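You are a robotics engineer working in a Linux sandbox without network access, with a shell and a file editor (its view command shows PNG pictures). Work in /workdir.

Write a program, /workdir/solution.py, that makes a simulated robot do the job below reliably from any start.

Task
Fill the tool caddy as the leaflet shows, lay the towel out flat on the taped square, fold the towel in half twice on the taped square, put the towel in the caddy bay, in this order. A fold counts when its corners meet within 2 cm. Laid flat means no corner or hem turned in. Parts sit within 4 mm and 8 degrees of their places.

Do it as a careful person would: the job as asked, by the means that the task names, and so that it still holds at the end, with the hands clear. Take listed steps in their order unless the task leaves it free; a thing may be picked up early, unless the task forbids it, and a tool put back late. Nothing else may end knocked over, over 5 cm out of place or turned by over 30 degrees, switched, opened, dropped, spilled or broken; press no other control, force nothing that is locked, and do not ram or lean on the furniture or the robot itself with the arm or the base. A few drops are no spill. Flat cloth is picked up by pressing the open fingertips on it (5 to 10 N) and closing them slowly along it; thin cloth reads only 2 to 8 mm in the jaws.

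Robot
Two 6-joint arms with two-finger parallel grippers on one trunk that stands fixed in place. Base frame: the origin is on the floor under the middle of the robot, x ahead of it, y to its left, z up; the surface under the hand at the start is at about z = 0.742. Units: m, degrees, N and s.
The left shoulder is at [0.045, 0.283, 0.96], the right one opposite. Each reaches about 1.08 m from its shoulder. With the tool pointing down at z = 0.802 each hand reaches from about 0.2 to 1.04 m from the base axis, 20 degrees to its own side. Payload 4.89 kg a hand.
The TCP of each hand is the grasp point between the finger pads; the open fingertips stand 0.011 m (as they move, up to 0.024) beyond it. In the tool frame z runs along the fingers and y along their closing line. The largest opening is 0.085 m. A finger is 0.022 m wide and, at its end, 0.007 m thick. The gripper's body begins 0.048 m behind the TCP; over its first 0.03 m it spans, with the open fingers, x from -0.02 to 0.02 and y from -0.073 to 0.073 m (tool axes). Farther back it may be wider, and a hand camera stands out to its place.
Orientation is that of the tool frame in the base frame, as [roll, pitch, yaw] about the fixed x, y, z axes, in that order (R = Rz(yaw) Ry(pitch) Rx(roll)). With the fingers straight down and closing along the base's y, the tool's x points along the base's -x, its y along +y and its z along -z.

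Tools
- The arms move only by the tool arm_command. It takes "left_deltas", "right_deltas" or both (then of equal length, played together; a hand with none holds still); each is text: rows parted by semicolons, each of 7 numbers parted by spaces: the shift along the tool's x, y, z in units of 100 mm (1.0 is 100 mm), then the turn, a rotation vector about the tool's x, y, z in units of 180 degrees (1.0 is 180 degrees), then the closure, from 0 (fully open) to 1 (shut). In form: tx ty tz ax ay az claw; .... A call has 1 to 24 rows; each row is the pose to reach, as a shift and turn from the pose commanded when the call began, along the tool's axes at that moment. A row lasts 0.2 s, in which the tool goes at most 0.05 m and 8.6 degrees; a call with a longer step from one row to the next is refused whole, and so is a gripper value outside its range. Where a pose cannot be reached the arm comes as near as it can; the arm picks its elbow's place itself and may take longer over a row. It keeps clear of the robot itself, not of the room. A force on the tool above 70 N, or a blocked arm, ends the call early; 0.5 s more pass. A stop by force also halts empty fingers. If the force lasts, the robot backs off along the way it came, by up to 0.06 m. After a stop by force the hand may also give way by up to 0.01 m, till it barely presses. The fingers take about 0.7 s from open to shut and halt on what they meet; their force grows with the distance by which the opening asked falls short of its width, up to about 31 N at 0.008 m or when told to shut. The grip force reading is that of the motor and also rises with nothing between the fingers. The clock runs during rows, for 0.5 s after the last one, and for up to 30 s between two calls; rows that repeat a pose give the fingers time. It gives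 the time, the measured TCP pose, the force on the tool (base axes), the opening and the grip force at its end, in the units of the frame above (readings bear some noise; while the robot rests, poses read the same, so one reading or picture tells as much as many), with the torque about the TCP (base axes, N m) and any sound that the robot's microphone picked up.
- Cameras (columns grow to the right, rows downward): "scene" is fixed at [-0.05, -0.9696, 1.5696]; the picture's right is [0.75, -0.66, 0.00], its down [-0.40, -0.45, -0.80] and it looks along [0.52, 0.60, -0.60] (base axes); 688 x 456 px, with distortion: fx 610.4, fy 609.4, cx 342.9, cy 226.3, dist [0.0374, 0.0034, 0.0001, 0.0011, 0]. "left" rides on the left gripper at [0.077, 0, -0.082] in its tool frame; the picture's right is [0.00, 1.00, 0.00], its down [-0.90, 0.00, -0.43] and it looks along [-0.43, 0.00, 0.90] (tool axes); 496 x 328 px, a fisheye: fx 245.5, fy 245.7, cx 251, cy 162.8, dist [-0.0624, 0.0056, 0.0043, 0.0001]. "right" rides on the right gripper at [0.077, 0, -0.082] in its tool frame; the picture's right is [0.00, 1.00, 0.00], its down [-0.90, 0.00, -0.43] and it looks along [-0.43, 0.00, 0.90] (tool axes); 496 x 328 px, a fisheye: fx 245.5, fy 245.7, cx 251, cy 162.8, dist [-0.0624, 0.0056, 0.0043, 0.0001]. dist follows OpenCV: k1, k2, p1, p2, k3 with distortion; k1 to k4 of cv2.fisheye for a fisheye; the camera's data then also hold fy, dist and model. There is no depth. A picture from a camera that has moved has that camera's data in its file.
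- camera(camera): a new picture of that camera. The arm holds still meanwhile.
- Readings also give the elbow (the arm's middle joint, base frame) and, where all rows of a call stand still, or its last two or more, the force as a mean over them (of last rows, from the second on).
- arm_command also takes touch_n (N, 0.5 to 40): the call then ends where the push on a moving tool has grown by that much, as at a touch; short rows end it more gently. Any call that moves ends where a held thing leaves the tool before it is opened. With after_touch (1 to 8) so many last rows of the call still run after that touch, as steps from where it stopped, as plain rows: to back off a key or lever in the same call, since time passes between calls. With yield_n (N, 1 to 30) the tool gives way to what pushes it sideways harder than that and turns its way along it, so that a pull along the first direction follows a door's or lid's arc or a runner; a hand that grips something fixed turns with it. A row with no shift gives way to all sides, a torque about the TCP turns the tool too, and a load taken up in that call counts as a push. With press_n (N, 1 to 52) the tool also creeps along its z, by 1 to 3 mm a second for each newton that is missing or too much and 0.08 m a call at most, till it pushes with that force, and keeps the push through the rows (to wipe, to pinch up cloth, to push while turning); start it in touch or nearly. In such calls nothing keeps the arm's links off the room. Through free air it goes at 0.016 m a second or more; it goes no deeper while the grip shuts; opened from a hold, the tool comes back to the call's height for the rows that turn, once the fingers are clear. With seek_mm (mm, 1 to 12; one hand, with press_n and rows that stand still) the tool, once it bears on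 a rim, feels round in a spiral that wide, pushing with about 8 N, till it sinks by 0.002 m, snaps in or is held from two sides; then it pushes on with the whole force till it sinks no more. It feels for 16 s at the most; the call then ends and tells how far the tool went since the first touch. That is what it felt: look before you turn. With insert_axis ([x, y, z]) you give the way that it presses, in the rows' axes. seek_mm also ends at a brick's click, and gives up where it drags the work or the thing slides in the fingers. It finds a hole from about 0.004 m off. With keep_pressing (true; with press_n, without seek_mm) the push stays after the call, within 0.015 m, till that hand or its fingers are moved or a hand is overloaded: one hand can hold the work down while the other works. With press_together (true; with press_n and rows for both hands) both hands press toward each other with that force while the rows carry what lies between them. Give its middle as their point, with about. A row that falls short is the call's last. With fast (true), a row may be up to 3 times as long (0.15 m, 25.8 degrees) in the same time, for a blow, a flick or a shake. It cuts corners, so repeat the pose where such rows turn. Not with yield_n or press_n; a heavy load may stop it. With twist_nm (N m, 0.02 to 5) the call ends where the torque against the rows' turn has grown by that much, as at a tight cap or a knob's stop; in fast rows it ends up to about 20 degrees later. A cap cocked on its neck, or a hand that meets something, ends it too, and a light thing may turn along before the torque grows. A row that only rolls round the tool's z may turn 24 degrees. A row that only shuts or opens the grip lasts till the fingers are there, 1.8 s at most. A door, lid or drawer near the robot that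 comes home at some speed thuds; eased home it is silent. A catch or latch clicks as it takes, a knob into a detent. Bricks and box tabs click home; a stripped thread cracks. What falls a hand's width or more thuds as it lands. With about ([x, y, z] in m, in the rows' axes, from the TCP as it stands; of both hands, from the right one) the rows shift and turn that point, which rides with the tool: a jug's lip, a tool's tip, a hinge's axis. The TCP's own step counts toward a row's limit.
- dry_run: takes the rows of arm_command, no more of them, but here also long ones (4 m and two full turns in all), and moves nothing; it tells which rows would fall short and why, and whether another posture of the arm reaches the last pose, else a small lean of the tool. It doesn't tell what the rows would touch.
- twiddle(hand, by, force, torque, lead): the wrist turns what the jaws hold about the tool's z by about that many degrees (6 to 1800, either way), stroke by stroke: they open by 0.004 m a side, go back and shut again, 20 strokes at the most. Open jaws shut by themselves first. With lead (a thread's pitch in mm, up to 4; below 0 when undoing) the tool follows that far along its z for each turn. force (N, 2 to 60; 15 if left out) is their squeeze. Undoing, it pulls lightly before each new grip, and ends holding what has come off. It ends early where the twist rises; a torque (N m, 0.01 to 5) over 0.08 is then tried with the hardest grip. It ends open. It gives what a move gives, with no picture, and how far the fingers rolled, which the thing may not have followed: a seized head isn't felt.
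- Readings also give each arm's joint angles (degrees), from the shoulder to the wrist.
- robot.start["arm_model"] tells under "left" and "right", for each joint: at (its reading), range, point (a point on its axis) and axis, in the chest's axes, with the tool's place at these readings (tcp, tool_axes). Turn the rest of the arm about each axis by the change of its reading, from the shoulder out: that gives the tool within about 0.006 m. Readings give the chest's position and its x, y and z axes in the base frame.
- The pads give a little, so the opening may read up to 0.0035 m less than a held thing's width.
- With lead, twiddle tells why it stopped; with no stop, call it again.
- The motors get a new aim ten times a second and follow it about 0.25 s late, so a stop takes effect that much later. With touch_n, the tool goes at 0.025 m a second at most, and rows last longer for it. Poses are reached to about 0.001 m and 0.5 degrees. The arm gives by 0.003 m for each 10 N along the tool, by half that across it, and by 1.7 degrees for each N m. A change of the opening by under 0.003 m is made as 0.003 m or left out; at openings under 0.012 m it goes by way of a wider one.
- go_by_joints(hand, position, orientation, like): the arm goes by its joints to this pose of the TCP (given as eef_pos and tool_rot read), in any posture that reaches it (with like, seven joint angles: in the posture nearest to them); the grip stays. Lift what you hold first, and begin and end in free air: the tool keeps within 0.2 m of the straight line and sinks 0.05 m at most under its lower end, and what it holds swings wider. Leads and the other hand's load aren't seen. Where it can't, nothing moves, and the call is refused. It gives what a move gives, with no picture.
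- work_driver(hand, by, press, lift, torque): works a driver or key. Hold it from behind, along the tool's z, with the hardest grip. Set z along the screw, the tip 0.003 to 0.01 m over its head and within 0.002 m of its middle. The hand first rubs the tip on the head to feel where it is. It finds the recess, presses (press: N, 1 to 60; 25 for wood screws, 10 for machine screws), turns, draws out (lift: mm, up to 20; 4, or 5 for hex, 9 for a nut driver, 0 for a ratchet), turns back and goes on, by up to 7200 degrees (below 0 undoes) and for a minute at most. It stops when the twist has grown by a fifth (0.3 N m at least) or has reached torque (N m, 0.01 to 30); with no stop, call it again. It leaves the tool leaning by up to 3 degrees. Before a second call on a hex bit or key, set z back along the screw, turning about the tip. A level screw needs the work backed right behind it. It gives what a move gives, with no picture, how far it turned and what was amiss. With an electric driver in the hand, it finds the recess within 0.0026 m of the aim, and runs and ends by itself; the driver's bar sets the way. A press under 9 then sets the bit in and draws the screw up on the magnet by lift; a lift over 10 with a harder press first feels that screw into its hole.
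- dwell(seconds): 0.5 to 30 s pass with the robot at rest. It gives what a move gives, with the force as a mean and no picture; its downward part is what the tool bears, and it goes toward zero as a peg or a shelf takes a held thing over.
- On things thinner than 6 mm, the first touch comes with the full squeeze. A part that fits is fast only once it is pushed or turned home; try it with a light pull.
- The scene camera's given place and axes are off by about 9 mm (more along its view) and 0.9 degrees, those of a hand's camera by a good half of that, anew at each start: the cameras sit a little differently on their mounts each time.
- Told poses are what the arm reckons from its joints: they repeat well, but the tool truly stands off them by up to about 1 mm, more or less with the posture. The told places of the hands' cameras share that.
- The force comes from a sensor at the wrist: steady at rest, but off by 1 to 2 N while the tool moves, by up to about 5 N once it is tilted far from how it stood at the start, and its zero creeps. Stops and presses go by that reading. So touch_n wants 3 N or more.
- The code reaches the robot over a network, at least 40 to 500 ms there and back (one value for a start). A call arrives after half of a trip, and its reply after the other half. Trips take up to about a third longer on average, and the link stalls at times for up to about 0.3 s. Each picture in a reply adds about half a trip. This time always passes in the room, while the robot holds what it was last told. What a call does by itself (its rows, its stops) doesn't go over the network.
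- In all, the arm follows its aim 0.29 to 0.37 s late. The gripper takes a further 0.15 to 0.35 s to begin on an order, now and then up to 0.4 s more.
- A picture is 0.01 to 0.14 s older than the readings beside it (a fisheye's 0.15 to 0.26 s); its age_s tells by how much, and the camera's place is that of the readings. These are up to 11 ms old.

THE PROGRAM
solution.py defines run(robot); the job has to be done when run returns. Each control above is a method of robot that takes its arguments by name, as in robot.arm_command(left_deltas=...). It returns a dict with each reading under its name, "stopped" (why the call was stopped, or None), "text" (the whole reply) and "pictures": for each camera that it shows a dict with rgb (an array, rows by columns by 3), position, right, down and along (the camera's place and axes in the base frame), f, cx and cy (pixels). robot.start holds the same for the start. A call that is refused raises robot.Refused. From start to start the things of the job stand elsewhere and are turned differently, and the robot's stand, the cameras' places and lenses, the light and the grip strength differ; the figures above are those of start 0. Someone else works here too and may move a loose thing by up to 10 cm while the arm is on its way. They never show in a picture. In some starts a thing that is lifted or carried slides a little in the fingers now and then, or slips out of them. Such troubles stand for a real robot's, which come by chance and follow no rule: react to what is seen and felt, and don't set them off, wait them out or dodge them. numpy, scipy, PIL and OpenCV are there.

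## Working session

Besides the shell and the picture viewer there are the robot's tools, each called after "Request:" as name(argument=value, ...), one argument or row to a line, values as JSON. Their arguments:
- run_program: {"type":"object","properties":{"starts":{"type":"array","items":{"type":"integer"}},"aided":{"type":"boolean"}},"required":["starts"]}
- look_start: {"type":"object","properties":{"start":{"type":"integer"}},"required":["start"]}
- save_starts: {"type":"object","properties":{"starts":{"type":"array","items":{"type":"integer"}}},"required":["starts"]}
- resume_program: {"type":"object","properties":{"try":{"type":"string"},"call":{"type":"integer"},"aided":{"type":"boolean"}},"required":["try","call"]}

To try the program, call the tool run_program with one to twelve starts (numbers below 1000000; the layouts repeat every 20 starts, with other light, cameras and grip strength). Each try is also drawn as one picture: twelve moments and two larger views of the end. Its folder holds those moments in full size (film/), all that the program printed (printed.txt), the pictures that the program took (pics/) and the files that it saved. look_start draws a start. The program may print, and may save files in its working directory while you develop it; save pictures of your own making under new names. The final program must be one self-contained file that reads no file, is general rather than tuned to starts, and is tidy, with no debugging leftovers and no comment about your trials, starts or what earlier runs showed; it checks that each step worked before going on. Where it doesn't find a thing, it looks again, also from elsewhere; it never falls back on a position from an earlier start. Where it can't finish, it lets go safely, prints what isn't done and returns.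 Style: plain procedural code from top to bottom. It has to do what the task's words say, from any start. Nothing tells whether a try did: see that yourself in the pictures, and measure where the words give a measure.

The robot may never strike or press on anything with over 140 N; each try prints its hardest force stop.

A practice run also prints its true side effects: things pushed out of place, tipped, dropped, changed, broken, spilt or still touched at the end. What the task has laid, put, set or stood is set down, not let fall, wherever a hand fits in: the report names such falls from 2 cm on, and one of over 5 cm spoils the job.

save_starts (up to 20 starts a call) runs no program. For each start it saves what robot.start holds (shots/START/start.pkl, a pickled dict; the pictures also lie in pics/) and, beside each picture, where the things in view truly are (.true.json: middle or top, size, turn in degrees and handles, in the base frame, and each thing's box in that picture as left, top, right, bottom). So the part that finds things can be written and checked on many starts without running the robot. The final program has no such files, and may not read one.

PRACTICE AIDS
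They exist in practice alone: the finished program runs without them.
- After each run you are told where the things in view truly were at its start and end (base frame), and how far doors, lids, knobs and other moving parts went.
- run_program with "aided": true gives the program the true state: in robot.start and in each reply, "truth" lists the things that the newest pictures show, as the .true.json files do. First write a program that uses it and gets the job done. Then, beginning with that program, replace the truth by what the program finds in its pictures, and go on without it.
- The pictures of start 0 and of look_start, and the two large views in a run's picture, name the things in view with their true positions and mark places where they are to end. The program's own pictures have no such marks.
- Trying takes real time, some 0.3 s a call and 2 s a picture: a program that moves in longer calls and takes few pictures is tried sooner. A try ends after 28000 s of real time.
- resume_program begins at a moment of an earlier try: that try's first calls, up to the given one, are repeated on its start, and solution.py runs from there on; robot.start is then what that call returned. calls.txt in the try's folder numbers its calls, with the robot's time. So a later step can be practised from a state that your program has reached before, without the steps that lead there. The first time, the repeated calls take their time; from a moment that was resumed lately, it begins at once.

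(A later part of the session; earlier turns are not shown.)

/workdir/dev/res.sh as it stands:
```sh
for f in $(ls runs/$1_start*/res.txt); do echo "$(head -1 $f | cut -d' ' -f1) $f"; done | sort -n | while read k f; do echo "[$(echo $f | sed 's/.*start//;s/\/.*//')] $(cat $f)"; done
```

```bash
cd /workdir; sed -n 690,1200p prog.py
```

```text
    table = cv2.morphologyEx((sample(pic, pic.green + pic.yellow, ground) > 0.5).astype(np.uint8), cv2.MORPH_OPEN, np.ones((5, 5)))
    if table.any():
        cv2.fillConvexPoly(table, cv2.convexHull(cv2.findNonZero(table)), 1)
    cloth = (sample(pic, pic.cloth * pic.free, ground) > 0.5) & (table > 0)
    if caddy is not None:
        for rim in (TABLE, BLOCK_TOP):
            hiding = pic.position + (ground - pic.position) * (rim - pic.position[2]) / (z - pic.position[2])
            cloth &= ~within(relative(caddy, hiding.reshape(-1, 3)), (CADDY_MIDDLE, 0), np.add(CADDY_SIZE, 0.008)).reshape(cloth.shape)
    count, labels = cv2.connectedComponents(cv2.morphologyEx(cloth.astype(np.uint8), cv2.MORPH_OPEN, np.ones((3, 3))))
    checks = np.bincount(labels.ravel(), sample(pic, pic.red, ground).ravel(), count)[1:] * CELL ** 2
    if count < 2 or checks.max() < 2e-5:
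        return None
    rim = max(cv2.findContours((labels == checks.argmax() + 1).astype(np.uint8), cv2.RETR_EXTERNAL, cv2.CHAIN_APPROX_NONE)[0], key=len)
    return resampled(ground[rim[:, 0, 1], rim[:, 0, 0]])


def fit_sides(outline, yaw=0.0):
    """The corners of the four-sided figure that fits an outline, anticlockwise from the near right one as seen along yaw."""
    yaw = nearest(cv2.minAreaRect(outline[:, :2].astype(np.float32))[2], yaw, 90)
    own = relative((0, 0, yaw), outline)[:, :2]
    own = (own - own.min(axis=0)) / np.ptp(own, axis=0) - 0.5
    lines = []
    for axis, sign in ((0, -1), (1, -1), (0, 1), (1, 1)):
        side = outline[(sign * own[:, axis] > abs(own[:, 1 - axis])) & (abs(own[:, 1 - axis]) < 0.42), :2]
        dx, dy, x, y = cv2.fitLine(side.astype(np.float32), cv2.DIST_L1, 0, 1e-4, 1e-4).ravel()
        lines.append([dy, -dx, dx * y - dy * x])
    corners = np.cross(lines, np.roll(lines, -1, axis=0))
    return np.c_[corners[:, :2] / corners[:, 2:], np.full(4, TABLE)]


def resampled(outline):
    """The outline smoothed, with its points CELL apart."""
    ring = gaussian_filter1d(outline, 1.0, axis=0, mode="wrap")
    ring = np.r_[ring, ring[:1]]
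    run = np.r_[0, np.linalg.norm(np.diff(ring, axis=0), axis=1).cumsum()]
    return np.array([np.interp(np.arange(0, run[-1], CELL), run, v) for v in ring.T]).T


def find_corners(outline):
    """The points of an outline that may be the towel's own corners, in the outline's order.

    Each has its tip, its inward bearing, its place on the outline, how much of the tip is missing, and a score.
    """
    before, after = (np.roll(outline, k, axis=0) - outline for k in (16, -16))
    angles = np.degrees(np.arctan2(np.cross(after, before)[:, 2], np.sum(after * before, axis=1))) % 360
    corners = []
    for i in np.flatnonzero((angles < 150) & (angles == minimum_filter1d(angles, 29, mode="wrap"))):
        arms = [np.take(outline, i + side * np.arange(7, 23), axis=0, mode="wrap") for side in (-1, 1)]
        ways = [unit(arm[8:].mean(axis=0) - arm[:8].mean(axis=0)) for arm in arms]
        bend = sum(np.cross(arm - arm.mean(axis=0), way)[:, 2].std() for arm, way in zip(arms, ways))
        angle = (bearing(ways[0]) - bearing(ways[1])) % 360
        back = np.linalg.lstsq(np.c_[ways[0], -ways[1]], arms[1].mean(axis=0) - arms[0].mean(axis=0), rcond=None)[0]
        blunt = np.linalg.norm(arms[0].mean(axis=0) + back[0] * ways[0] - outline, axis=1).min()
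        corners.append(SimpleNamespace(tip=outline[i], inward=bearing(ways[1]) + angle / 2, index=i, blunt=blunt,
                                       score=1 - abs(angle - 88) / 60 - bend / 0.004 - min(blunt, 0.012) / 0.03))
    return corners


def rate_hem(outline, first, second, favoured):
    """The stretch of the outline from one corner to another, with a score for being one free hem that is easy to take."""
    count = (second.index - first.index) % len(outline)
    hem = np.take(outline, first.index + np.arange(count + 1), axis=0, mode="wrap")[:, :2].astype(np.float32)
    hull = cv2.convexHull(hem)
    notch = max(cv2.pointPolygonTest(hull, tuple(map(float, p)), True) for p in hem[::3])
    line, span = nearest(bearing(second.tip - first.tip), 80), np.linalg.norm(second.tip - first.tip)
    facing = 1 if -10 < line < 170 else -1
    score = first.score + second.score - notch / 0.03 + 0.3 * min(abs(np.sin(np.radians(line))), 0.5) + 0.3 * facing * favoured
    if (min(first.score, second.score) > 0.1 and notch < 0.01 and count * CELL < span + 0.035
            and abs(np.subtract(TOWEL, span)).min() < 0.015):
        score += 0.9 if span < np.mean(TOWEL) else 0.3 if area(outline) < 0.92 * np.prod(TOWEL) else -0.9
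    else:
        score += (min(np.sin(np.radians(line)), 0.5) - 0.5 - max(0.23 - count * CELL, count * CELL - 0.30, 0) / 0.06
                  - max(0.17 - span, 0) / 0.02)
    return SimpleNamespace(ends=dict(zip(("right", "left"), (first, second)[::facing])), facing=facing,
                           length=count * CELL, score=score)


def hem_grips(outline, hem):
    """For each hand, the point of the hem near its end, and the bearing of the hem's outside there."""
    grips = {}
    for hand in HANDS:
        side = SIDES[hand] * hem.facing
        stretch = np.take(outline, hem.ends[hand].index - side * int(INSET / CELL) + np.arange(-12, 13), axis=0, mode="wrap")
        out = bearing(stretch[13:].mean(axis=0) - stretch[:12].mean(axis=0)) - 90
        grips[hand] = SimpleNamespace(point=level(stretch.mean(axis=0), TABLE), out=out, yaw=out - 90 * side, side=side, splay=0)
    return grips


def can_pinch(hand, grip):
    """Whether the arm reaches a grip and its wrist turns far enough."""
    twist = nearest(grip.yaw, -90 * SIDES[hand]) - bearing(grip.point - SHOULDERS[hand]) - 10 * SIDES[hand]
    return abs(twist) < 170 and arm_stretch(hand, *tips(hand, grip.point, grip.yaw, 0.05, True)[:2]) < 0.805


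def find_hem(outline, favoured=1):
    """The best hem that both hands can reach, with their grips."""
    hems = [rate_hem(outline, *pair, favoured) for pair in permutations(find_corners(outline), 2)]
    for hem in sorted(hems, key=lambda hem: -hem.score):
        hem.grips = hem_grips(outline, hem)
        if (np.linalg.norm(hem.grips["left"].point - hem.grips["right"].point) > 0.11
                and all(can_pinch(hand, grip) for hand, grip in hem.grips.items())):
            return hem
    raise Unfinished("no hem of the towel could be reached")


def area(outline):
    return cv2.contourArea(outline[:, :2].astype(np.float32))


def measure(outline, yaw):
    """The outline's corners, its sides along yaw and across it, and how far its hems and its corners fall short."""
    corners, points = fit_sides(outline, yaw), outline[:, :2].astype(np.float32)
    sides = np.linalg.norm(np.roll(corners, -1, axis=0) - corners, axis=1)
    dent = max(abs(cv2.pointPolygonTest(corners[:, :2].astype(np.float32), tuple(map(float, p)), True)) for p in points[::2])
    return SimpleNamespace(corners=corners, along=sides[::2], across=sides[1::2], dent=dent,
                           blunt=max(np.linalg.norm((outline - corner)[:, :2], axis=1).min() for corner in corners))


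def on_square(bot, corners):
    return within(relative(bot.square, corners), (0, 0), (SQUARE - TAPE,) * 2).all()


def lies_flat(bot, outline):
    """Whether the towel lies on the square at its full size, lengthwise, with straight hems and whole corners."""
    shape = measure(outline, 0)
    return (area(outline) > np.prod(TOWEL) and shape.blunt < 0.012 and shape.dent < 0.008
            and shape.along.min() > np.mean(TOWEL) and on_square(bot, shape.corners))


def still_there(bot, hand, outline, point):
    """Whether a hand's camera sees the towel's edge where the outline has it, around a point."""
    pic = look(bot, hand)
    outward = np.cross(np.roll(outline, -3, axis=0) - np.roll(outline, 3, axis=0), Z) / (6 * CELL)
    near = np.linalg.norm(outline - point, axis=1) < 0.06
    inside, outside = (outline[near] + side * 0.008 * outward[near] for side in (-1, 1))
    free = sample(pic, pic.free, inside) * sample(pic, pic.free, outside) > 0.5
    return np.sum((sample(pic, pic.cloth, inside) > sample(pic, pic.cloth, outside) + 0.4)[free]) > 0.5 * free.sum()


def sight_corner(bot, hand, expected, inward):
    """The place of the towel's corner that lies on the table near expected, as a hand's camera sees it; or None."""
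    outline = towel_outline(look(bot, hand), ((*expected[:2], 0), (0.5, 0.5)), TABLE + 0.002)
    corners = [corner for corner in ([] if outline is None else find_corners(outline))
               if abs(nearest(corner.inward - inward, 0)) < 25 and np.linalg.norm(corner.tip - expected) < 0.06 and corner.score > 0.3]
    return level(max(corners, key=lambda corner: corner.score).tip, TABLE) if corners else None


def park_right(bot):
    """Draws the right hand back toward the robot, then aside."""
    here, turn = pose(bot, "right")
    rest = np.array([0.40, bot.square[1] - 0.58, 1.02])
    if np.linalg.norm(here - rest) > 0.03:
        high = level(here, max(here[2], 0.92))
        back = np.array([min(here[0], max(0.45, bot.square[0] - 0.05)), here[1], high[2]])
        travel(bot, {"right": [(high, leaned("right", high, turn)), (back, down(45)), (rest, down(45), OPEN)]})


def view_towel(bot, middle, height):
    """The towel's outline as seen from above a point, from higher up where the fingers hide some of it; or None."""
    park_right(bot)
    for height in (height, height + 0.08):
        pic = look_from(bot, "left", level(middle, TABLE) + height * (Z - 0.09 * X), 0, -12, OPEN)
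        outline = towel_outline(pic, ((*middle[:2], 0), (0.7, 0.7)), TABLE + 0.002, bot.caddy)
        if outline is None or sample(pic, cv2.erode(pic.free, np.ones((5, 5))), outline).min() > 0.5:
            break
    return outline


def find_towel(bot, around, height):
    """The towel's outline as seen from straight above it. Looks where it is expected, then all over the square."""
    for shift in ((0, 0, 0), None, (-0.12, -0.12, 0), (0.12, 0.12, 0), (0.12, -0.12, 0), (-0.12, 0.12, 0)):
        middle = around if shift is None or not any(shift) else placed(bot.square, shift)
        outline = view_towel(bot, middle, height if shift == (0, 0, 0) else 0.46)
        for _ in range(3):
            if outline is None:
                break
            seen = (outline.min(axis=0) + outline.max(axis=0)) / 2
            if np.linalg.norm((seen - middle)[:2]) < 0.035:
                return outline
            middle, outline = seen, view_towel(bot, seen, height)
    raise Unfinished("the towel was not found")


# ---------------------------------------------------------------- handling cloth

def tips(hand, point, yaw, opening=0.0, both=False, splay=0.0):
    """The waypoint that has the fingertips on either side of point, leaned no more than the reach demands.

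    With both, the hand leans only in the way that keeps both fingertips at one height.
    With splay, it leans that much toward its camera's side to begin with.
    """
    def stretch(turn):
        return arm_stretch(hand, point - 0.022 * turn.apply(Z), turn)

    axis = heading(yaw + 90) if both else heading(bearing(point - SHOULDERS[hand]) + 90)
    for angle in range(46):
        turn = min((Rotation.from_rotvec(side * angle * axis, degrees=True) * down(yaw, splay) for side in (1, -1)), key=stretch)
        if stretch(turn) < 0.80:
            break
    low = 0.011 * abs(turn.apply(X)[2]) + (opening / 2 + 0.007) * abs(turn.apply(Y)[2])
    return point - finger_length(opening) * turn.apply(Z) + low * Z, turn, opening


def fingertips(bot, hand):
    tcp, turn = pose(bot, hand)
    return tcp + finger_length(gap(bot, hand)) * turn.apply(Z)


def rise(bot, hands, height):
    """Lifts the hands straight up till their fingertips are that far over the table."""
    ways = {}
    for hand in hands:
        tcp, turn = pose(bot, hand)
        tcp[2] = max(tcp[2], TABLE + height + 0.024)
        ways[hand] = [(tcp, turn)]
    travel(bot, ways, step=0.03)


def load(bot, hand):
    """The force on a hand along its fingers, and the torque about the line between its fingertips' middles."""
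    turn = pose(bot, hand)[1]
    force, torque = (turn.inv().apply(bot.reading[hand + name]) for name in ("_ft_force", "_torque"))
    return np.array([force[2], torque[0] + 0.022 * force[1]])


def press_evenly(bot, hands, span):
    """Presses the open fingertips down, rolling each hand until both of them bear."""
    idle = {hand: load(bot, hand) for hand in hands}
    rolls = dict.fromkeys(hands, 0.0)
    for _ in range(7):
        move(bot, {hand: [(None, pose(bot, hand)[1] * Rotation.from_euler("x", rolls[hand], degrees=True))]
                   for hand in hands}, hold=2, press_n=PRESS)
        for hand in hands:
            force, torque = load(bot, hand) - idle[hand]
            uneven = np.clip(torque / (max(-force, 4.0) * span / 2), -1, 1)
            if abs(uneven) < 0.5:
                rolls[hand] = 0.0
            else:
                rolls[hand] = np.clip(2 * rolls[hand], -1.6, 1.6) if uneven * rolls[hand] > 0 else 0.4 * uneven
        if not any(rolls.values()):
            return


def pinch_spot(grip, bite):
    """The point between the open fingertips for pinching an edge, and their opening."""
    opening = bite + 0.016
    return grip.point - (bite - opening / 2) * heading(grip.out), opening


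def hover(bot, grips, bite):
    """Brings the open fingers over the edge points to be pinched."""
    rise(bot, grips, 0.10)
    ways = {}
    for hand, grip in grips.items():
        point, opening = pinch_spot(grip, bite)
        above = tips(hand, level(point, 0.90 if hand == "right" else 0.85), grip.yaw, opening, False, grip.splay)
        halfway = (pose(bot, hand)[0] + above[0]) / 2, down(nearest(grip.yaw, -90 * SIDES[hand]) / 2 + 20 * (hand == "right"))
        ways[hand] = [halfway, above, tips(hand, point + 0.05 * Z, grip.yaw, opening, True, grip.splay)]
    travel(bot, ways, hold=2)


def touch_down(bot, grips, bite, thickness):
    """Lowers the hovering fingers to either side of an edge, rolled so that the inner one is thickness higher."""
    ways = {}
    for hand, grip in grips.items():
        point, opening = pinch_spot(grip, bite)
        roll = Rotation.from_rotvec(thickness / (opening + 0.007) * heading(grip.out + 90))
        way = [tips(hand, point + z * Z, grip.yaw, opening, True, grip.splay) for z in (0.03, 0.012, 0.005, 0.003)]
        ways[hand] = [(p, roll * turn) for p, turn, _ in way]
    move(bot, ways, hold=3)


def pinch(bot, grips, bite, layers):
    """Presses the hovering fingers on both sides of an edge of so many layers (None: unknown) and closes them.

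    The finger on the cloth keeps its place, and the hand rolls so that the other one stays down on the table.
    """
    opening, press = bite + 0.016, 9 if layers == 4 else PRESS
    touch_down(bot, grips, bite, 0.0006 + 0.0007 * (layers or 1))
    if layers is None:
        press_evenly(bot, grips, opening + 0.007)
    else:
        move(bot, {hand: [()] for hand in grips}, rows=5, press_n=press)
    widths, ways = np.linspace(opening, 0.02, int((opening - 0.02) / CLOSING) + 1), {hand: [] for hand in grips}
    for hand, grip in grips.items():
        tcp, turn = pose(bot, hand)
        for reached, asked in zip([*widths, 0.008], [*widths[1:], 0.0, 0.0]):
            roll = turn.apply(Y)[2] * (1 - (opening + 0.007) / (max(reached, 0.02) + 0.007))
            ways[hand].append((tcp - (opening - reached) / 2 * heading(grip.out), turn * Rotation.from_rotvec(KEEP * roll * X), asked))
    move(bot, ways, hold=3, press_n=press)
    bot.reading = bot.robot.dwell(seconds=1.0)


def reach_edge(bot, outline, grips, bite):
    """Brings the fingers over the towel's edge and makes sure that it has not been moved meanwhile."""
    hover(bot, grips, bite)
    if not all(still_there(bot, hand, outline, grip.point) for hand, grip in grips.items()):
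        raise Spoiled("the towel is not where it was seen")


def take_edge(bot, outline, grips, bite, layers=None):
    reach_edge(bot, outline, grips, bite)
    pinch(bot, grips, bite, layers)


def carry(bot, ways, **how):
    """A move with the towel in the hands, which has to keep it there."""
    move(bot, ways, **how)
    if bot.reading["stopped"] and "touch_n" not in how or min(gap(bot, hand) for hand in ways) < 0.0007:
        raise Spoiled("the towel slipped from the fingers")


def edge_grips(ends, facing, insets, splays=None):
    """Grips for both hands on the edge between ends; facing is 1 where it faces away from the robot, else -1."""
    line = bearing(ends["left"] - ends["right"])
    return {hand: SimpleNamespace(point=level(ends[hand] - side * insets[hand] * heading(line), TABLE), out=line - 90 * facing,
                                  side=side * facing, yaw=line - 90 - 90 * side, splay=splays[hand] if splays else 0) for hand, side in SIDES.items()}


def held_width(bot):
    return np.linalg.norm(fingertips(bot, "left") - fingertips(bot, "right"))


def hold_poses(grips, stations):
    """Waypoints for the hands that hold one edge. A station is (its middle, the bearing of its outside, their distance)."""
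    return {hand: [tips(hand, middle + grip.side * width / 2 * heading(out + 90), grip.yaw + out - grip.out, splay=grip.splay)
                   for middle, out, width in stations] for hand, grip in grips.items()}


def let_go_of_edge(bot, grips, pull):
    """Opens the hands with a last pull, so that the pinched edge springs open and sinks down without a pleat."""
    move(bot, {hand: [(pose(bot, hand)[0] + pull, None, 0.05)] for hand in grips}, hold=3)
    rise(bot, grips, 0.07)


def pat(bot, grips, edge, out, width, ahead, backs=(0.03, 0.016)):
    """Pats the ridge that a pinch has left flat with the closed fingers, toward the edge, whose middle is given."""
    for back in backs:
        move(bot, hold_poses(grips, [(edge - back * ahead + 0.05 * Z, out, width)]), step=0.025, hold=3)
        move(bot, hold_poses(grips, [(edge + (0.003 - back) * ahead + 0.010 * Z, out, width)]), step=0.01, hold=2)
        move(bot, {hand: [(pose(bot, hand)[0] + 0.003 * ahead,)] for hand in grips}, rows=3, hold=3, press_n=PRESS)
        rise(bot, grips, 0.05)


# ---------------------------------------------------------------- the towel's steps

def draw_out(bot, outline, grips):
    """Drags both ends of a hem outward under a fingertip each, from beneath any fold that lies on them."""
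    reach_edge(bot, outline, grips, 0.009)
    touch_down(bot, grips, 0.009, 0.0)
    move(bot, {hand: [()] for hand in grips}, rows=4, press_n=4)
    move(bot, {hand: [(pose(bot, hand)[0] + 0.045 * heading(grip.out),)] for hand, grip in grips.items()}, step=0.005, press_n=4)
    rise(bot, grips, 0.07)


def pat_corners(bot, outline):
    """Pats down the two near corners, which may still curl up from lying in the heap."""
    corners = fit_sides(outline)
    grips = edge_grips({"left": corners[3], "right": corners[0]}, -1, dict.fromkeys(HANDS, 0.015))
    reach_edge(bot, outline, grips, 0.03)
    out = grips["left"].out
    pat(bot, grips, (corners[0] + corners[3]) / 2, out, TOWEL[1] - 0.03, heading(out))


def spread(bot, outline, hem, middle):
    """Lifts the towel by one hem, pulls that taut and lays the towel out around middle."""
    grips, out, ahead = hem.grips, 90 - 90 * hem.facing, hem.facing * X
    take_edge(bot, outline, grips, BITE)
    carry(bot, {hand: [(pose(bot, hand)[0] + 0.06 * Z,)] for hand in HANDS}, step=0.03)
    high = np.array([max(middle[0] - 0.20 * hem.facing, 0.30), middle[1], TABLE + 0.36])
    end = level(middle + (TOWEL[0] / 2 - 0.052) * ahead, TABLE + 0.025)
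    carry(bot, hold_poses(grips, [(high, out, hem.length - 2 * INSET - 0.025)]), step=0.04, hold=1)
    carry(bot, hold_poses(grips, [(high, out, TOWEL[0] - 2 * INSET)]), step=0.002, touch_n=3)
    width = held_width(bot) - 0.005
    way = high + 0.03 * ahead - 0.06 * Z, end - 0.07 * ahead + 0.035 * Z, end
    carry(bot, hold_poses(grips, [(point, out, width) for point in way]), step=0.03)
    let_go_of_edge(bot, grips, 0.025 * ahead)


def sight_free_hem(bot, middle, out):
    """The middle of the hem that lies on the table ahead of the hands, and the bearing of its outside."""
    half = {hand: side * TOWEL[1] / 2 * heading(out + 90) for hand, side in SIDES.items()}
    ends = {hand: sight_corner(bot, hand, middle + half[hand], out - 135 * side) for hand, side in SIDES.items()}
    if ends["left"] is None or ends["right"] is None:
        return next((ends[hand] - half[hand] for hand in HANDS if ends[hand] is not None), middle), out
    return (ends["left"] + ends["right"]) / 2, bearing(ends["left"] - ends["right"]) - 90


def lay_flat(bot):
    """Spreads the towel until it lies flat on the square, and returns its outline."""
    middle = placed(bot.square, [0, 0.03, TABLE])
    outline = find_towel(bot, middle - [0.07, 0.09, 0], 0.35)
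    favoured = 1
    for _ in range(7):
        if lies_flat(bot, outline):
            pat_corners(bot, outline)
            return find_towel(bot, middle, 0.48)
        if area(outline) < 0.9 * np.prod(TOWEL):
            draw_out(bot, outline, find_hem(outline, favoured).grips)
            outline = find_towel(bot, outline.mean(axis=0) + 0.02 * X, 0.38)
        hem = find_hem(outline, favoured)
        spread(bot, outline, hem, middle)
        outline, favoured = find_towel(bot, middle, 0.48), -hem.facing
    raise Unfinished("the towel could not be laid flat")


def folding_spot(bot):
    """Where the once folded towel is to lie: on the square, in easy reach and clear of the caddy."""
    x, y = bot.square[:2]
    rim = placed(bot.caddy, rectangle(CADDY_SIZE, 0.0)[0] + CADDY_MIDDLE * X)[:, 1].max()
    return np.array([np.clip(0.58, x - 0.035, x + 0.035), np.clip(rim + 0.22, y - 0.035, y + 0.05), TABLE])


def fold_first(bot, outline):
    """Lifts the flat towel by its far hem, lays its lower half down backward and brings the hem onto the free one."""
    corners = fit_sides(outline)
    grips = edge_grips({"left": corners[2], "right": corners[1]}, 1, dict.fromkeys(HANDS, FIRST_INSET))
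    take_edge(bot, outline, grips, FIRST_BITE, 1)
    width, held = held_width(bot) + 0.002, level(fingertips(bot, "left") + fingertips(bot, "right"), 2 * TABLE) / 2
    first, out = grips["left"].out, SPINE - 90
    spot = folding_spot(bot) + TOWEL[0] / 4 * heading(out)

    def stations(point, out, *steps):
        return [(point + ahead * heading(out) + height * Z, out, width) for ahead, height in steps]

    carry(bot, hold_poses(grips, stations(held, first, (-0.01, 0.07), (-0.115, 0.275)) + stations(spot, (first + out) / 2, (0, 0.375))
                          + stations(spot, out, (DRAG, 0.375))), step=0.035, hold=3)
    carry(bot, hold_poses(grips, stations(spot, out, (DRAG, 0.335), (-0.045, 0.285), (-0.125, 0.245), (-0.24, 0.14))), step=0.025, hold=3)
    hem, out = sight_free_hem(bot, spot, out)
    carry(bot, hold_poses(grips, stations(hem, out, (-0.15, 0.12))), step=0.02, hold=3)
    hem, out = sight_free_hem(bot, hem, out)
    way = (-0.105, 0.087), (-0.078, 0.05), (-FIRST_BITE - 0.013, 0.025)
    carry(bot, hold_poses(grips, stations(hem + SHIFT * heading(out + 90), out + 2.5, *way)), step=0.015)
    let_go_of_edge(bot, grips, 0.025 * heading(out))
    pat(bot, grips, hem + SHIFT * heading(out + 90), out, TOWEL[1] - 0.05, heading(out))


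def fold_second(bot, outline):
    """Turns the near end of the once folded towel over onto its far end."""
    corners = fit_sides(outline, SPINE)
    grips = edge_grips({"left": corners[3], "right": corners[0]}, -1, END_INSETS, SPLAY)
    take_edge(bot, outline, grips, END_BITE, 2)
    ahead = unit(corners[1] - corners[0])
    across, out = np.cross(Z, ahead), bearing(-ahead)
    aside = ((fingertips(bot, "left") + fingertips(bot, "right")) / 2 - corners[0]) @ across
    radius = np.linalg.norm(corners[1] - corners[0]) / 2 - FLAP
    fold = (corners[0] + corners[1]) / 2 + aside * across
    arc = [fold - radius * np.cos(a) * ahead + max(0.9 * radius * np.sin(a), DROP) * Z - END_SHIFT * a / np.pi * across
           for a in np.radians(np.arange(20, 181, 20))]
    carry(bot, hold_poses(grips, [(point, out, held_width(bot)) for point in arc]), step=0.02, hold=1)
    move(bot, {hand: [(None, None, 0.04)] for hand in HANDS}, hold=3)
    move(bot, {hand: [(pose(bot, hand)[0] + 0.04 * ahead,)] for hand in HANDS}, step=0.01)
    rise(bot, HANDS, 0.06)
    pat(bot, grips, corners[1] + 0.08 * across, out, 0.12, ahead)


def layer_left_behind(bot, grip):
    """Whether the left camera sees cloth on the table where the lifted edge lay."""
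    pic = look(bot, "left")
    zone = grid((*(grip.point - 0.04 * heading(grip.out) - 0.035 * heading(grip.out + 90))[:2], grip.out), (0.02, 0.04), 0.002, TABLE)
    free = sample(pic, pic.free, zone)
    return np.sum(sample(pic, pic.cloth, zone) * free) / (free.sum() + 1)


def stow(bot, outline):
    """Lifts the folded towel by its four hems and lays it into the bay."""
    corners = fit_sides(outline, SPINE)
    first, out = bearing(corners[2] - corners[1]) - 90, nearest(bot.caddy[2], 0, 90)
    grips = {"left": SimpleNamespace(point=corners[1] + STACK_INSET * heading(first + 90), out=first, side=0, splay=0, yaw=first - 90)}
    take_edge(bot, outline, grips, STACK_BITE, 4)
    tip, back, ahead, hang = fingertips(bot, "left"), -heading(first), heading(out), TOWEL[1] / 2 - STACK_BITE
    carry(bot, hold_poses(grips, [(tip + 0.04 * Z + 0.01 * back, first, 0), (tip + 0.07 * Z + 0.035 * back, first, 0)]), step=0.02, hold=3)
    layer_left_behind(bot, grips["left"])
    bay = placed(bot.caddy, [BAY_MIDDLE, 0, BAY_FLOOR]) - (TOWEL[0] / 4 - STACK_INSET) * heading(out + 90)
    foot, end = bay - TOWEL[1] / 4 * ahead, bay + (TOWEL[1] / 4 - STACK_BITE) * ahead
    carry(bot, hold_poses(grips, [(tip + hang * (Z + 0.6 * back), first, 0), (tip + hang * (Z + 0.6 * back) + 0.07 * Z, first, 0),
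                                  (foot + (hang + 0.07) * Z, out, 0)]), step=0.025, hold=3)
    way = foot + (hang + 0.01) * Z, foot + hang * (0.55 * ahead + 0.75 * Z), end + 0.025 * Z
    carry(bot, hold_poses(grips, [(point, out, 0) for point in way]), step=0.015, hold=2)
    let_go_of_edge(bot, grips, 0.02 * ahead)
    pat(bot, grips, end + (STACK_BITE + 0.01) * ahead - (STACK_INSET - 0.02) * heading(out + 90), out, 0, ahead, (0.045, 0.03, 0.016))


def start(robot):
    return SimpleNamespace(robot=robot, reading=robot.start, gain={}, opening={hand: OPEN for hand in HANDS},
                           mount={hand: np.zeros(6) for hand in HANDS})


def run(robot):
    bot = start(robot)
    hop(bot, "left", np.array([0.45, 0.45, 1.05]), down(0))
    fill_caddy(bot)
```

```bash
cd /workdir; sed -n 1,330p prog.py
```

```text
"""Fills the tool caddy, lays the towel flat, folds it twice and puts it in the caddy's bay."""
from itertools import permutations
from types import SimpleNamespace

import cv2
import numpy as np
from scipy.ndimage import gaussian_filter1d, map_coordinates, minimum_filter1d
from scipy.optimize import least_squares
from scipy.spatial.transform import Rotation

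# Lengths are in metres and angles in degrees. The place of a thing on the table is (x, y, yaw).
X, Y, Z = np.eye(3)
HANDS = ("left", "right")
SIDES = {"left": 1, "right": -1}
SHOULDERS = {"left": np.array([0.06, 0.42, 0.96]), "right": np.array([0.06, -0.42, 0.96])}
TABLE = 0.742
OPEN = 0.085
CAMERA = np.array([0.077, 0.0, -0.082])      # in the tool frame
TABLE_COLOUR = np.array([0.51, 0.685, 0.60])  # where white is (1, 1, 1)

# The caddy's frame lies in the middle of its block; the bay is at -x and the holes run along y.
BLOCK_TOP = 0.770
BLOCK_SIZE = (0.074, 0.244)
CADDY_MIDDLE, CADDY_SIZE = -0.115, (0.310, 0.250)
BAY_MIDDLE, BAY_SIZE, BAY_FLOOR = -0.152, (0.228, 0.242), 0.746
# The tray's frame lies in its middle; the parts stand along x.
TRAY_SIZE, TRAY_RIM, TRAY_FLOOR = (0.300, 0.085), 0.7545, 0.746
BOWL_RADIUS = 0.0238                          # inside the rim of the mortar and of the sieve
CARRY_HEIGHT = 0.865                          # of a carried part's foot: over the tallest standing part
CELL = 0.0015                                 # of the maps of the table on which the towel is traced
TOWEL = (0.350, 0.290)
PRESS = 7                                     # of the fingertips on cloth, in N
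BITE = 0.033                                  # how far from its edge the towel is pinched
INSET = 0.036                                 # and how far from the corner
SPINE = 30                                    # the bearing of the first fold
SHIFT, END_SHIFT, DRAG, KEEP = 0.008, 0.0, 0.07, 0.85
END_INSETS, END_BITE, SPLAY = {"left": 0.03, "right": 0.046}, 0.033, {"left": 20, "right": 0}
CLOSING = 0.0033
FLAP, DROP = 0.043, 0.016
FIRST_INSET, FIRST_BITE = 0.038, 0.030
STACK_INSET, STACK_BITE = 0.075, 0.056
SQUARE, TAPE = 0.458, 0.019                   # the taped square's outer side, and the tape's width

# In the leaflet's order. stand: x on the tray; hole, bore, floor: y, radius and bottom of its hole;
# grip: the TCP's height over its foot; width: what the jaws read; turn: the hand's yaw on the tray;
# colour: of a tall part's shaft (the two bowls have none).
PARTS = [SimpleNamespace(**dict(zip("name colour height stand hole bore floor grip width turn".split(), row))) for row in (
    ("mortar", None, 0.030, -0.113, 0.0894, 0.0247, 0.760, 0.036, 0.058, 0),
    ("sieve", None, 0.028, -0.040, 0.0218, 0.0228, 0.762, 0.037, 0.050, 0),
    ("pestle", "white", 0.074, 0.018, -0.0304, 0.0108, 0.748, 0.064, 0.014, 0),
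    ("brush", "red", 0.102, 0.069, -0.0693, 0.0067, 0.748, 0.064, 0.012, 0),
    ("spatula", "yellow", 0.112, 0.120, -0.1053, 0.0045, 0.748, 0.069, 0.008, 90))]


class Unfinished(Exception):
    """A step could not be done."""


class Spoiled(Exception):
    """The towel is not as the step needs it, and has to be looked at afresh."""


# ---------------------------------------------------------------- geometry

def unit(v):
    return np.asarray(v, float) / np.linalg.norm(v)


def heading(yaw):
    return np.array([np.cos(np.radians(yaw)), np.sin(np.radians(yaw)), 0.0])


def bearing(v):
    return np.degrees(np.arctan2(v[1], v[0]))


def nearest(angle, to, period=360):
    return (angle - to + period / 2) % period - period / 2 + to


def level(p, z):
    return np.array([p[0], p[1], z])


def placed(place, points):
    """Points given in the frame of a thing on the table, in the base frame."""
    return Rotation.from_euler("z", place[2], degrees=True).apply(points) + level(place, 0.0)


def relative(place, points):
    """Points in the base frame, in the frame of a thing on the table."""
    return Rotation.from_euler("z", -place[2], degrees=True).apply(points - level(place, 0.0))


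def down(yaw, pitch=0.0):
    """Fingers down and closing across the heading yaw, the camera behind them; pitch tips them ahead."""
    return Rotation.from_euler("ZY", [yaw, 180 - pitch], degrees=True)


def finger_length(gap):
    """How far the fingertips stand beyond the TCP."""
    return np.interp(gap, [0, 0.02, 0.035, 0.05, 0.06, 0.07, 0.085],
                     [0.024, 0.0238, 0.023, 0.0215, 0.0195, 0.017, 0.012])


def arm_stretch(hand, p, turn):
    """How far the wrist is from the shoulder, in the plane of the arm."""
    axis = turn.apply(Z)
    wrist = p - 0.242 * axis - SHOULDERS[hand]
    azimuth = bearing(wrist) + SIDES[hand] * np.degrees(np.arcsin(min(1.0, 0.134 / np.hypot(*wrist[:2]))))
    normal = heading(azimuth + 90)
    wrist = wrist - 0.1 * unit(np.cross(axis, normal))
    return np.linalg.norm(wrist - normal * (wrist @ normal))


def leaned(hand, p, turn, limit=0.80):
    """The orientation turn, leaned away from the shoulder as far as it takes to reach p."""
    axis = unit(np.cross(p - SHOULDERS[hand], Z))
    for angle in range(60):
        lean = Rotation.from_rotvec(axis * angle, degrees=True) * turn
        if arm_stretch(hand, p, lean) < limit:
            break
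    return lean


# ---------------------------------------------------------------- moving

def pose(bot, hand):
    return (np.array(bot.reading[hand + "_eef_pos"]),
            Rotation.from_euler("xyz", bot.reading[hand + "_tool_rot"], degrees=True))


def gap(bot, hand):
    return bot.reading[hand + "_finger_gap"]


def leg(hand, start, goal, count):
    """So many even steps from one waypoint to the next, each leaned into the arm's reach."""
    spin, steps = (start[1].inv() * goal[1]).as_rotvec(), []
    for share in np.arange(1, count + 1) / count:
        p = start[0] + share * (goal[0] - start[0])
        turn = leaned(hand, p, start[1] * Rotation.from_rotvec(share * spin), 0.811)
        steps.append((p, turn, start[2] + share * (goal[2] - start[2])))
    return steps


def row_count(path, step):
    """How many rows the longest step of a path needs."""
    return max(max(np.linalg.norm(b[0] - a[0]) / step, np.degrees((a[1].inv() * b[1]).magnitude()) / 8.2)
               for a, b in zip(path, path[1:]))


def plan_rows(bot, ways, step, rows):
    """Cuts the ways of one or both hands into rows that pass their waypoints at the same moments."""
    paths = {hand: [(*pose(bot, hand), bot.opening[hand])] for hand in ways}
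    for k in range(max(map(len, ways.values()))):
        goals, count = {}, rows
        for hand, way in ways.items():
            given = (*way[min(k, len(way) - 1)], None, None, None)
            goals[hand] = [old if new is None else new for old, new in zip(paths[hand][-1], given)]
        for _ in range(5):
            legs = {hand: leg(hand, paths[hand][-1], goals[hand], count) for hand in ways}
            need = max(row_count(paths[hand][-1:] + legs[hand], step) for hand in ways)
            if need < 1.001:
                break
            count = int(np.ceil(count * need))
        paths = {hand: paths[hand] + legs[hand] for hand in ways}
    return paths


def move(bot, ways, step=0.045, rows=1, hold=0, **options):
    """Moves the hands through waypoints (TCP place, orientation, opening; None or left out keeps it).

    Returns False where a touch, a force or the arm's reach cut the move short.
    """
    paths = {hand: path + path[-1:] * hold for hand, path in plan_rows(bot, ways, step, rows).items()}
    for first in range(0, len(paths[next(iter(ways))]) - 1, 24):
        deltas = {}
        for hand, path in paths.items():
            origin, back = path[first][0], path[first][1].inv()
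            lines = []
            for p, turn, opening in path[first + 1:first + 25]:
                row = [*back.apply(p - origin) * 10, *(back * turn).as_rotvec() / np.pi, np.clip(1 - opening / OPEN, 0, 1)]
                lines.append(" ".join("%.5f" % v for v in row))
                bot.opening[hand] = opening
            deltas[hand + "_deltas"] = ";".join(lines)
        bot.reading = bot.robot.arm_command(**deltas, **options)
        short = max(np.linalg.norm(pose(bot, hand)[0] - path[:first + 25][-1][0]) for hand, path in paths.items())
        if bot.reading["stopped"] or "out of reach" in bot.reading["text"] and short > 0.02:
            return False
    return True


def travel(bot, ways, **how):
    """A move through free air, which has to arrive."""
    if not move(bot, ways, **how):
        raise Unfinished("an arm was stopped on its way")


def hop(bot, hand, p, turn, opening=None, height=0.90):
    """Goes to a pose, staying over height on the way."""
    here, held = pose(bot, hand)
    way = [(p, turn, opening)]
    if p[2] < height:
        way.insert(0, (level(p, height), leaned(hand, level(p, height), turn), opening))
    if here[2] < height - 0.002:
        way.insert(0, (level(here, height), leaned(hand, level(here, height), held)))
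    travel(bot, {hand: way})


# ---------------------------------------------------------------- seeing

def project(pic, points):
    """Pixel coordinates (column, row) of points in the base frame."""
    q = (points - pic.position) @ pic.axes.T
    r = np.hypot(q[..., 0], q[..., 1]) + 1e-12
    angle = np.arctan2(r, q[..., 2])
    scale = angle * np.polyval([*pic.dist[::-1], 1.0], np.minimum(angle, 1.4) ** 2) / r
    return pic.centre + pic.focal * scale[..., None] * q[..., :2]


def sample(pic, image, points):
    uv = project(pic, points)
    return map_coordinates(image, [uv[..., 1], uv[..., 0]], order=1, output=float)


def remounted(pic, error):
    """The picture with its camera shifted (error[:3]) and turned (error[3:], radians) in its own axes."""
    position, axes = pic.told
    return SimpleNamespace(**{**vars(pic), "position": position + error[:3] @ axes,
                              "axes": Rotation.from_rotvec(error[3:]).as_matrix().T @ axes})


def white_balance(rgb):
    """The gains that give the green table top its known colour."""
    pixels = rgb.reshape(-1, 3)
    pixels = pixels[(pixels[:, 1] > 35) & (pixels[:, 1] > pixels[:, 2]) & (pixels[:, 1] < 240)]
    greenness = np.log(pixels[:, 1] / (pixels[:, 0] + 1))
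    return TABLE_COLOUR / np.median(pixels[greenness > np.percentile(greenness, 92) - 0.08], axis=0)


def ramp(v, low, high):
    return np.clip((v - low) / (high - low), 0, 1)


def describe(raw, error, gain, tcp, turn, opening):
    """A hand camera's picture as maps of its colours, and of where the fingers leave the view free."""
    told = np.array(raw["position"]), np.array([raw["right"], raw["down"], raw["along"]])
    pic = remounted(SimpleNamespace(told=told, dist=list(raw["dist"]), centre=np.array([raw["cx"], raw["cy"]]),
                                    focal=np.array([raw["f"], raw["fy"]])), error)
    pic.rgb = (raw["rgb"] * gain).astype(np.float32)
    red, green, blue = np.log(cv2.GaussianBlur(pic.rgb, (0, 0), 0.7) + 0.03).transpose(2, 0, 1)
    pic.light = pic.rgb.mean(axis=2)
    lit = ramp(pic.light, 0.15, 0.25)
    pic.blue = ramp(blue - green, 0.15, 0.35) * ramp(pic.light, 0.05, 0.12)
    pic.green = ramp(green - red, 0.10, 0.20) * ramp(blue - green, 0.15, 0.0) * lit
    pic.yellow = ramp(green - blue, 0.35, 0.7) * lit
    pic.brass = cv2.dilate(ramp(green - blue, 0.25, 0.4) * (1 - pic.green) * lit, np.ones((7, 7)))
    pic.red = ramp(red - green, 0.3, 0.6) * (1 - pic.yellow) * lit
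    pic.cloth = ramp(pic.light, 0.22, 0.32) * (1 - pic.green) * (1 - pic.blue) * (1 - pic.yellow)
    pic.white = ramp(pic.light, 0.35, 0.55) * pic.cloth * (1 - pic.red)

    free = cv2.morphologyEx((raw["rgb"].max(axis=2) > 12).astype(np.uint8), cv2.MORPH_CLOSE, np.ones((41, 41)))
    free = cv2.erode(free, np.ones((7, 7)), borderValue=0)
    for side in (-1, 1):
        for x, ys, zs in ((0.012, (-0.002, 0.014), (-0.03, finger_length(opening))),
                          (0.020, (-0.009, 0.034), (-0.07, finger_length(opening) - 0.040))):
            box = [[a, side * (opening / 2 + b), c] for a in (-x, 0, x) for b in ys for c in zs]
            cv2.fillConvexPoly(free, cv2.convexHull(project(pic, tcp + turn.apply(box)).astype(np.int32)), 0)
    pic.free = free.astype(np.float32)
    return pic


def look(bot, hand):
    raw = bot.robot.camera(camera=hand)["pictures"][hand]
    if hand not in bot.gain:
        bot.gain[hand] = white_balance(raw["rgb"].astype(float))
    return describe(raw, bot.mount[hand], bot.gain[hand], *pose(bot, hand), gap(bot, hand))


def look_from(bot, hand, eye, yaw, pitch=0.0, opening=None):
    """Takes the camera to the point eye and takes a picture."""
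    turn = down(yaw, pitch)
    turn = leaned(hand, eye - turn.apply(CAMERA), turn)
    hop(bot, hand, eye - turn.apply(CAMERA), turn, opening)
    return look(bot, hand)


def grid(place, size, cell, z):
    """Points on a level rectangle about a place; the first index runs along its x."""
    xs, ys = (cell * np.arange(-int(s / 2 / cell), int(s / 2 / cell) + 1) for s in size)
    x, y = np.meshgrid(xs, ys, indexing="ij")
    return level(place, z) + x[..., None] * heading(place[2]) + y[..., None] * heading(place[2] + 90)


def within(points, middle, size):
    return (abs(points[..., 0] - middle[0]) < size[0] / 2) & (abs(points[..., 1] - middle[1]) < size[1] / 2)


def match(pic, pattern, around, span, yaws, z, cell):
    """The place within span of around where a pattern fits best, and its score (1 at best).

    pattern(points) gives (colour, region, weight) triples for points in the thing's own frame.
    """
    extent = 0.0
    probe = grid((0, 0, 0), (1.0, 1.0), 0.01, 0.0)
    for _, region, _ in pattern(probe):
        extent = max(extent, 2 * np.linalg.norm(probe[region], axis=1).max() + 0.02)
    ground = grid((*around[:2], 0), (2 * span + extent,) * 2, cell, z)
    free = sample(pic, pic.free, ground).astype(np.float32)
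    maps = {colour: sample(pic, getattr(pic, colour), ground).astype(np.float32) * free for colour, _, _ in pattern(probe)}
    best = (-np.inf, None)
    for yaw in yaws:
        own, score = grid((0, 0, -yaw), (extent, extent), cell, 0.0), 0.0
        for colour, region, weight in pattern(own):
            kernel = (region / region.sum()).astype(np.float32)
            seen = cv2.matchTemplate(free, kernel, cv2.TM_CCORR)
            score += weight * 1.1 * cv2.matchTemplate(maps[colour], kernel, cv2.TM_CCORR) / (seen + 0.1)
        i, j = np.unravel_index(score.argmax(), score.shape)
        if score[i, j] > best[0]:
            best = (score[i, j], np.array([*ground[i + len(own) // 2, j + len(own) // 2, :2], yaw]))
    return best[1], best[0]


def circle(radius, z, count=48):
    normals = np.array([heading(a) for a in np.arange(count) * 360 / count])
    return normals * radius + z * Z, normals


def rectangle(size, z, spacing=0.004, corner=0.01):
```

```bash
cd /workdir; bash dev/res.sh 049; cat dev/o20.py; cat dev/o19.py; ls runs/049_start403 | head -60; cat solution.py
```

```text
[402] 0
lay False z[1,26,2,3] open 0.95 top 26 hem32 hem32 g[33,33]
lay True z[1,12,2,2] open 0.99 top 12 hem32 g[35,29]
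flat z[1,11,2,2] open 0.99 top 11 patted
  ONCE  [8,21,5] [-2,9,2] top 12 len [164,178] g[20,40]
FAILED Spoiled('the towel slipped from the fingers')
[411] 1
lay True z[1,1,1,3] open 0.98 top 10 hem32 hem32 g[25,25]
flat z[1,1,1,3] open 0.98 top 10 patted
  ONCE  [-2,5,0] [-1,6,2] top 8 len [181,178] g[20,28]
  TWICE [5,2,1] [13,-4,7] [7,-1,12] S13/14 g[36,56]
  BAY   [22,-28,5] [28,-42,10] [21,-48,14] S51/52 centre [-9,4] t330 g[36] left1.00 z1
[442] 2
lay False z[2,6,12,1] open 0.94 top 20 hem32 hem32 g[27,21]
lay True z[2,2,1,1] open 1.00 top 11 hem01 g[24,24]
flat z[1,1,1,1] open 1.00 top 8 patted
  ONCE  [-4,3,1] [1,6,2] top 8 len [183,179] g[27,27]
  TWICE [3,4,2] [9,0,10] [8,3,15] S9/16 g[48,33]
  BAY   [4,3,6] [14,0,9] [10,0,10] S13/14 centre [0,9] t362 g[63] left0.22 z77
[420] 3
lay False z[1,1,1,1] open 0.85 top 37 hem32 hem03 g[24,36]
lay False z[1,1,2,1] open 0.98 top 11 hem03 hem12 g[24,28]
lay False z[4,1,1,2] open 0.97 top 11 hem03 g[24,24]
lay True z[3,1,4,3] open 1.00 top 8 hem10 g[16,20]
flat z[3,1,2,2] open 1.00 top 7 patted
order [2, 3, 0, 1]
  ONCE  [-3,2,2] [11,14,1] top 16 len [181,170] g[24,28]
  TWICE [4,1,4] [2,0,16] [-24,3,13] S28/29 g[40,32]
  BAY   [12,11,5] [7,-1,16] [-12,-5,15] S28/30 centre [1,-4] t453 g[48] left0.17 z70
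[423] 4
lay False z[1,1,5,2] open 0.94 top 19 hem32 hem32 g[23,27]
lay True z[1,2,4,3] open 0.97 top 12 hem32 g[30,30]
flat z[1,1,3,3] open 0.97 top 12 patted
  ONCE  [-6,17,3] [-6,8,2] top 24 len [152,180] g[30,30]
  TWICE [22,1,2] [22,-17,5] [26,-16,13] S30/32 g[27,34]
  BAY   [21,11,6] [26,-13,5] [25,-21,11] S32/33 centre [4,-11] t341 g[91] left0.08 z55
[422] 5
lay False z[2,14,6,10] open 0.93 top 17 hem32 hem32 g[27,36]
lay False z[1,23,7,20] open 0.97 top 23 hem32 g[27,27]
lay False z[1,26,10,23] open 0.89 top 26 hem32 g[24,27]
lay False z[2,23,8,17] open 0.93 top 23 hem01 g[27,120]
lay False z[1,27,11,8] open 0.91 top 27 hem32 g[27,27]
lay False z[1,27,2,4] open 0.91 top 27 hem32 g[27,33]
FAILED Unfinished('the towel could not be laid flat')
[462] 6
lay False z[1,22,5,3] open 0.94 top 22 hem32 hem32 g[31,20]
lay True z[1,14,5,1] open 0.97 top 14 hem32 g[23,27]
flat z[1,9,4,1] open 0.98 top 10 patted
  ONCE  [-17,12,6] [1,21,1] top 15 len [180,177] g[23,27]
  TWICE [11,17,4] [-1,-2,10] [2,5,15] S22/22 g[43,35]
  BAY   [7,24,5] [-6,-9,7] [-3,-8,12] S36/36 centre [0,3] t363 g[74] left0.00 z60
[407] 7
lay False z[3,1,4,1] open 0.96 top 16 hem32 hem32 g[27,23]
lay False z[1,2,2,1] open 0.97 top 18 hem01 g[27,27]
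lay False z[1,3,2,1] open 0.97 top 18 hem01 g[39,35]
lay False z[1,1,5,1] open 0.93 top 16 hem32 g[31,27]
lay False z[1,3,1,1] open 0.92 top 16 hem01 g[27,109]
lay False z[1,1,5,1] open 0.94 top 13 hem32 g[39,27]
FAILED Unfinished('the towel could not be laid flat')
[406] 8
lay False z[1,1,1,2] open 0.94 top 27 hem32 hem32 g[23,20]
lay False z[1,14,1,1] open 0.95 top 14 hem01 g[29,23]
lay False z[1,1,1,1] open 0.88 top 16 hem32 g[23,29]
lay False z[1,1,1,1] open 0.86 top 16 hem01 g[23,23]
lay False z[1,1,1,1] open 0.87 top 17 hem32 g[32,40]
lay False z[1,1,1,1] open 0.86 top 16 hem01 g[36,40]
FAILED Unfinished('the towel could not be laid flat')
[426] 9
lay False z[3,1,3,2] open 0.94 top 29 hem32 hem32 g[29,23]
lay True z[2,1,3,2] open 0.97 top 12 hem32 g[31,29]
flat z[2,1,3,2] open 0.97 top 12 patted
  ONCE  [-1,0,2] [3,15,2] top 13 len [181,176] g[29,29]
  TWICE [6,7,2] [0,1,16] [-13,2,15] S19/23 g[44,31]
  BAY   [14,4,5] [8,-3,13] [3,-1,14] S14/15 centre [-2,0] t381 g[60] left0.02 z62
[427] 10
lay False z[4,1,4,2] open 0.97 top 18 hem32 hem32 g[29,23]
lay False z[3,1,1,1] open 0.94 top 14 hem01 g[29,29]
lay False z[1,1,1,1] open 0.89 top 16 hem32 g[29,32]
lay False z[1,1,1,1] open 0.86 top 16 hem01 g[32,43]
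lay False z[1,1,1,1] open 0.86 top 19 hem32 g[43,32]
lay False z[1,1,1,1] open 0.86 top 16 hem01 g[32,41]
FAILED Unfinished('the towel could not be laid flat')
[447] 11
lay False z[1,1,4,1] open 0.97 top 16 hem32 hem32 g[28,28]
lay True z[1,1,1,1] open 0.98 top 15 hem01 g[32,24]
flat z[1,1,1,1] open 0.98 top 8 patted
  ONCE  [-1,1,2] [-4,6,1] top 12 len [183,181] g[24,64]
  TWICE [2,1,2] [5,8,11] [-2,2,14] S8/13 g[84,64]
  BAY   [6,-3,6] [5,-6,8] [1,-13,12] S13/14 centre [4,-4] t389 g[60] left0.00 z71
from off import *
import sys
ims=[]
for a in sys.argv[2:]:
  for f in sorted(glob.glob('/workdir/runs/'+a+'*.pkl')):
    d=pickle.load(open(f,'rb')); p=desc(d); t=T(d,'towel'); K=np.array(t['own_corners']); c=t['centre']; half=0.22; px=380
    g=P.grid((c[0],c[1],180),(2*half,2*half),2*half/px,P.TABLE+0.002)
    im=np.stack([P.sample(p,p.rgb[...,k],g) for k in (2,1,0)],-1); im=((im/np.percentile(im[...,1],90)-0.3)*335).clip(0,255).astype(np.uint8).copy()
    uv=lambda q:(int((half-(q[1]-c[1]))*px/2/half),int((half-(q[0]-c[0]))*px/2/half))
    for i,q in enumerate(K): cv2.circle(im,uv(q),2,(255,0,0),-1); cv2.putText(im,str(i),uv(q),0,0.4,(255,120,0),1)
    o=P.towel_outline(p,((*c[:2],0),(0.7,0.7)),P.TABLE+0.002,true_caddy(d) if T(d,'tool caddy') else None); q=P.fit_sides(o)
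    cv2.putText(im,'%s %s a%.3f m%d o%.2f'%(f.split('start')[1][:3],f.split('/')[-1][:4],P.area(o)/np.prod(P.TOWEL),1000*max(np.linalg.norm(o-k,axis=1).min() for k in q),t['lies_open']),(3,14),0,0.5,(0,255,255),1); ims.append(im)
mont(ims,'/workdir/v/a.png',int(sys.argv[1]),1)
from off import *
import sys
ims=[]
for a in sys.argv[2:]:
    f=glob.glob('/workdir/runs/'+a+'*')[0]
    d=pickle.load(open(f,'rb')); p=desc(d); t=T(d,'towel'); K=np.array(t['own_corners']); c=K[int(sys.argv[1])]; half=0.085; px=380
    g=P.grid((c[0],c[1],180),(2*half,2*half),2*half/px,P.TABLE+0.002)
    im=np.stack([P.sample(p,p.rgb[...,k],g) for k in (2,1,0)],-1); im=(im/np.percentile(im[...,1],95)*235).clip(0,255).astype(np.uint8).copy()
    uv=lambda q:(int((half-(q[1]-c[1]))*px/2/half),int((half-(q[0]-c[0]))*px/2/half))
    for q in K: cv2.circle(im,uv(q),2,(255,0,0),-1)
    if 'find_towel' in f and t['lies_open']<0.5:
        o=P.towel_outline(p,((*t['centre'][:2],0),(0.7,0.7)),P.TABLE+0.002,true_caddy(d) if T(d,'tool caddy') else None)
        for gr in P.find_hem(o).grips.values():
            u,v=P.heading(gr.out),P.heading(gr.out+90)
            cv2.polylines(im,[np.array([uv(gr.point-a*u+b*v) for a,b in ((.033,-.011),(.033,.011),(.04,.011),(.04,-.011))])],True,(0,0,0),1)
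    cv2.putText(im,a.split('start')[1],(3,14),0,0.5,(0,255,255),1); ims.append(im)
mont(ims,'/workdir/v/a.png',4,1)
import sys; sys.path.insert(0,'/workdir/dev')
from job4 import *
def job(bot):
    res(ticket('y'))
    o=flat(bot)
    for step in (first,second,third):
        if o is not None: o=step(bot,o)
def run(robot):
    guarded(job,begin(robot))ls: cannot access 'runs/049_start403': No such file or directory
```

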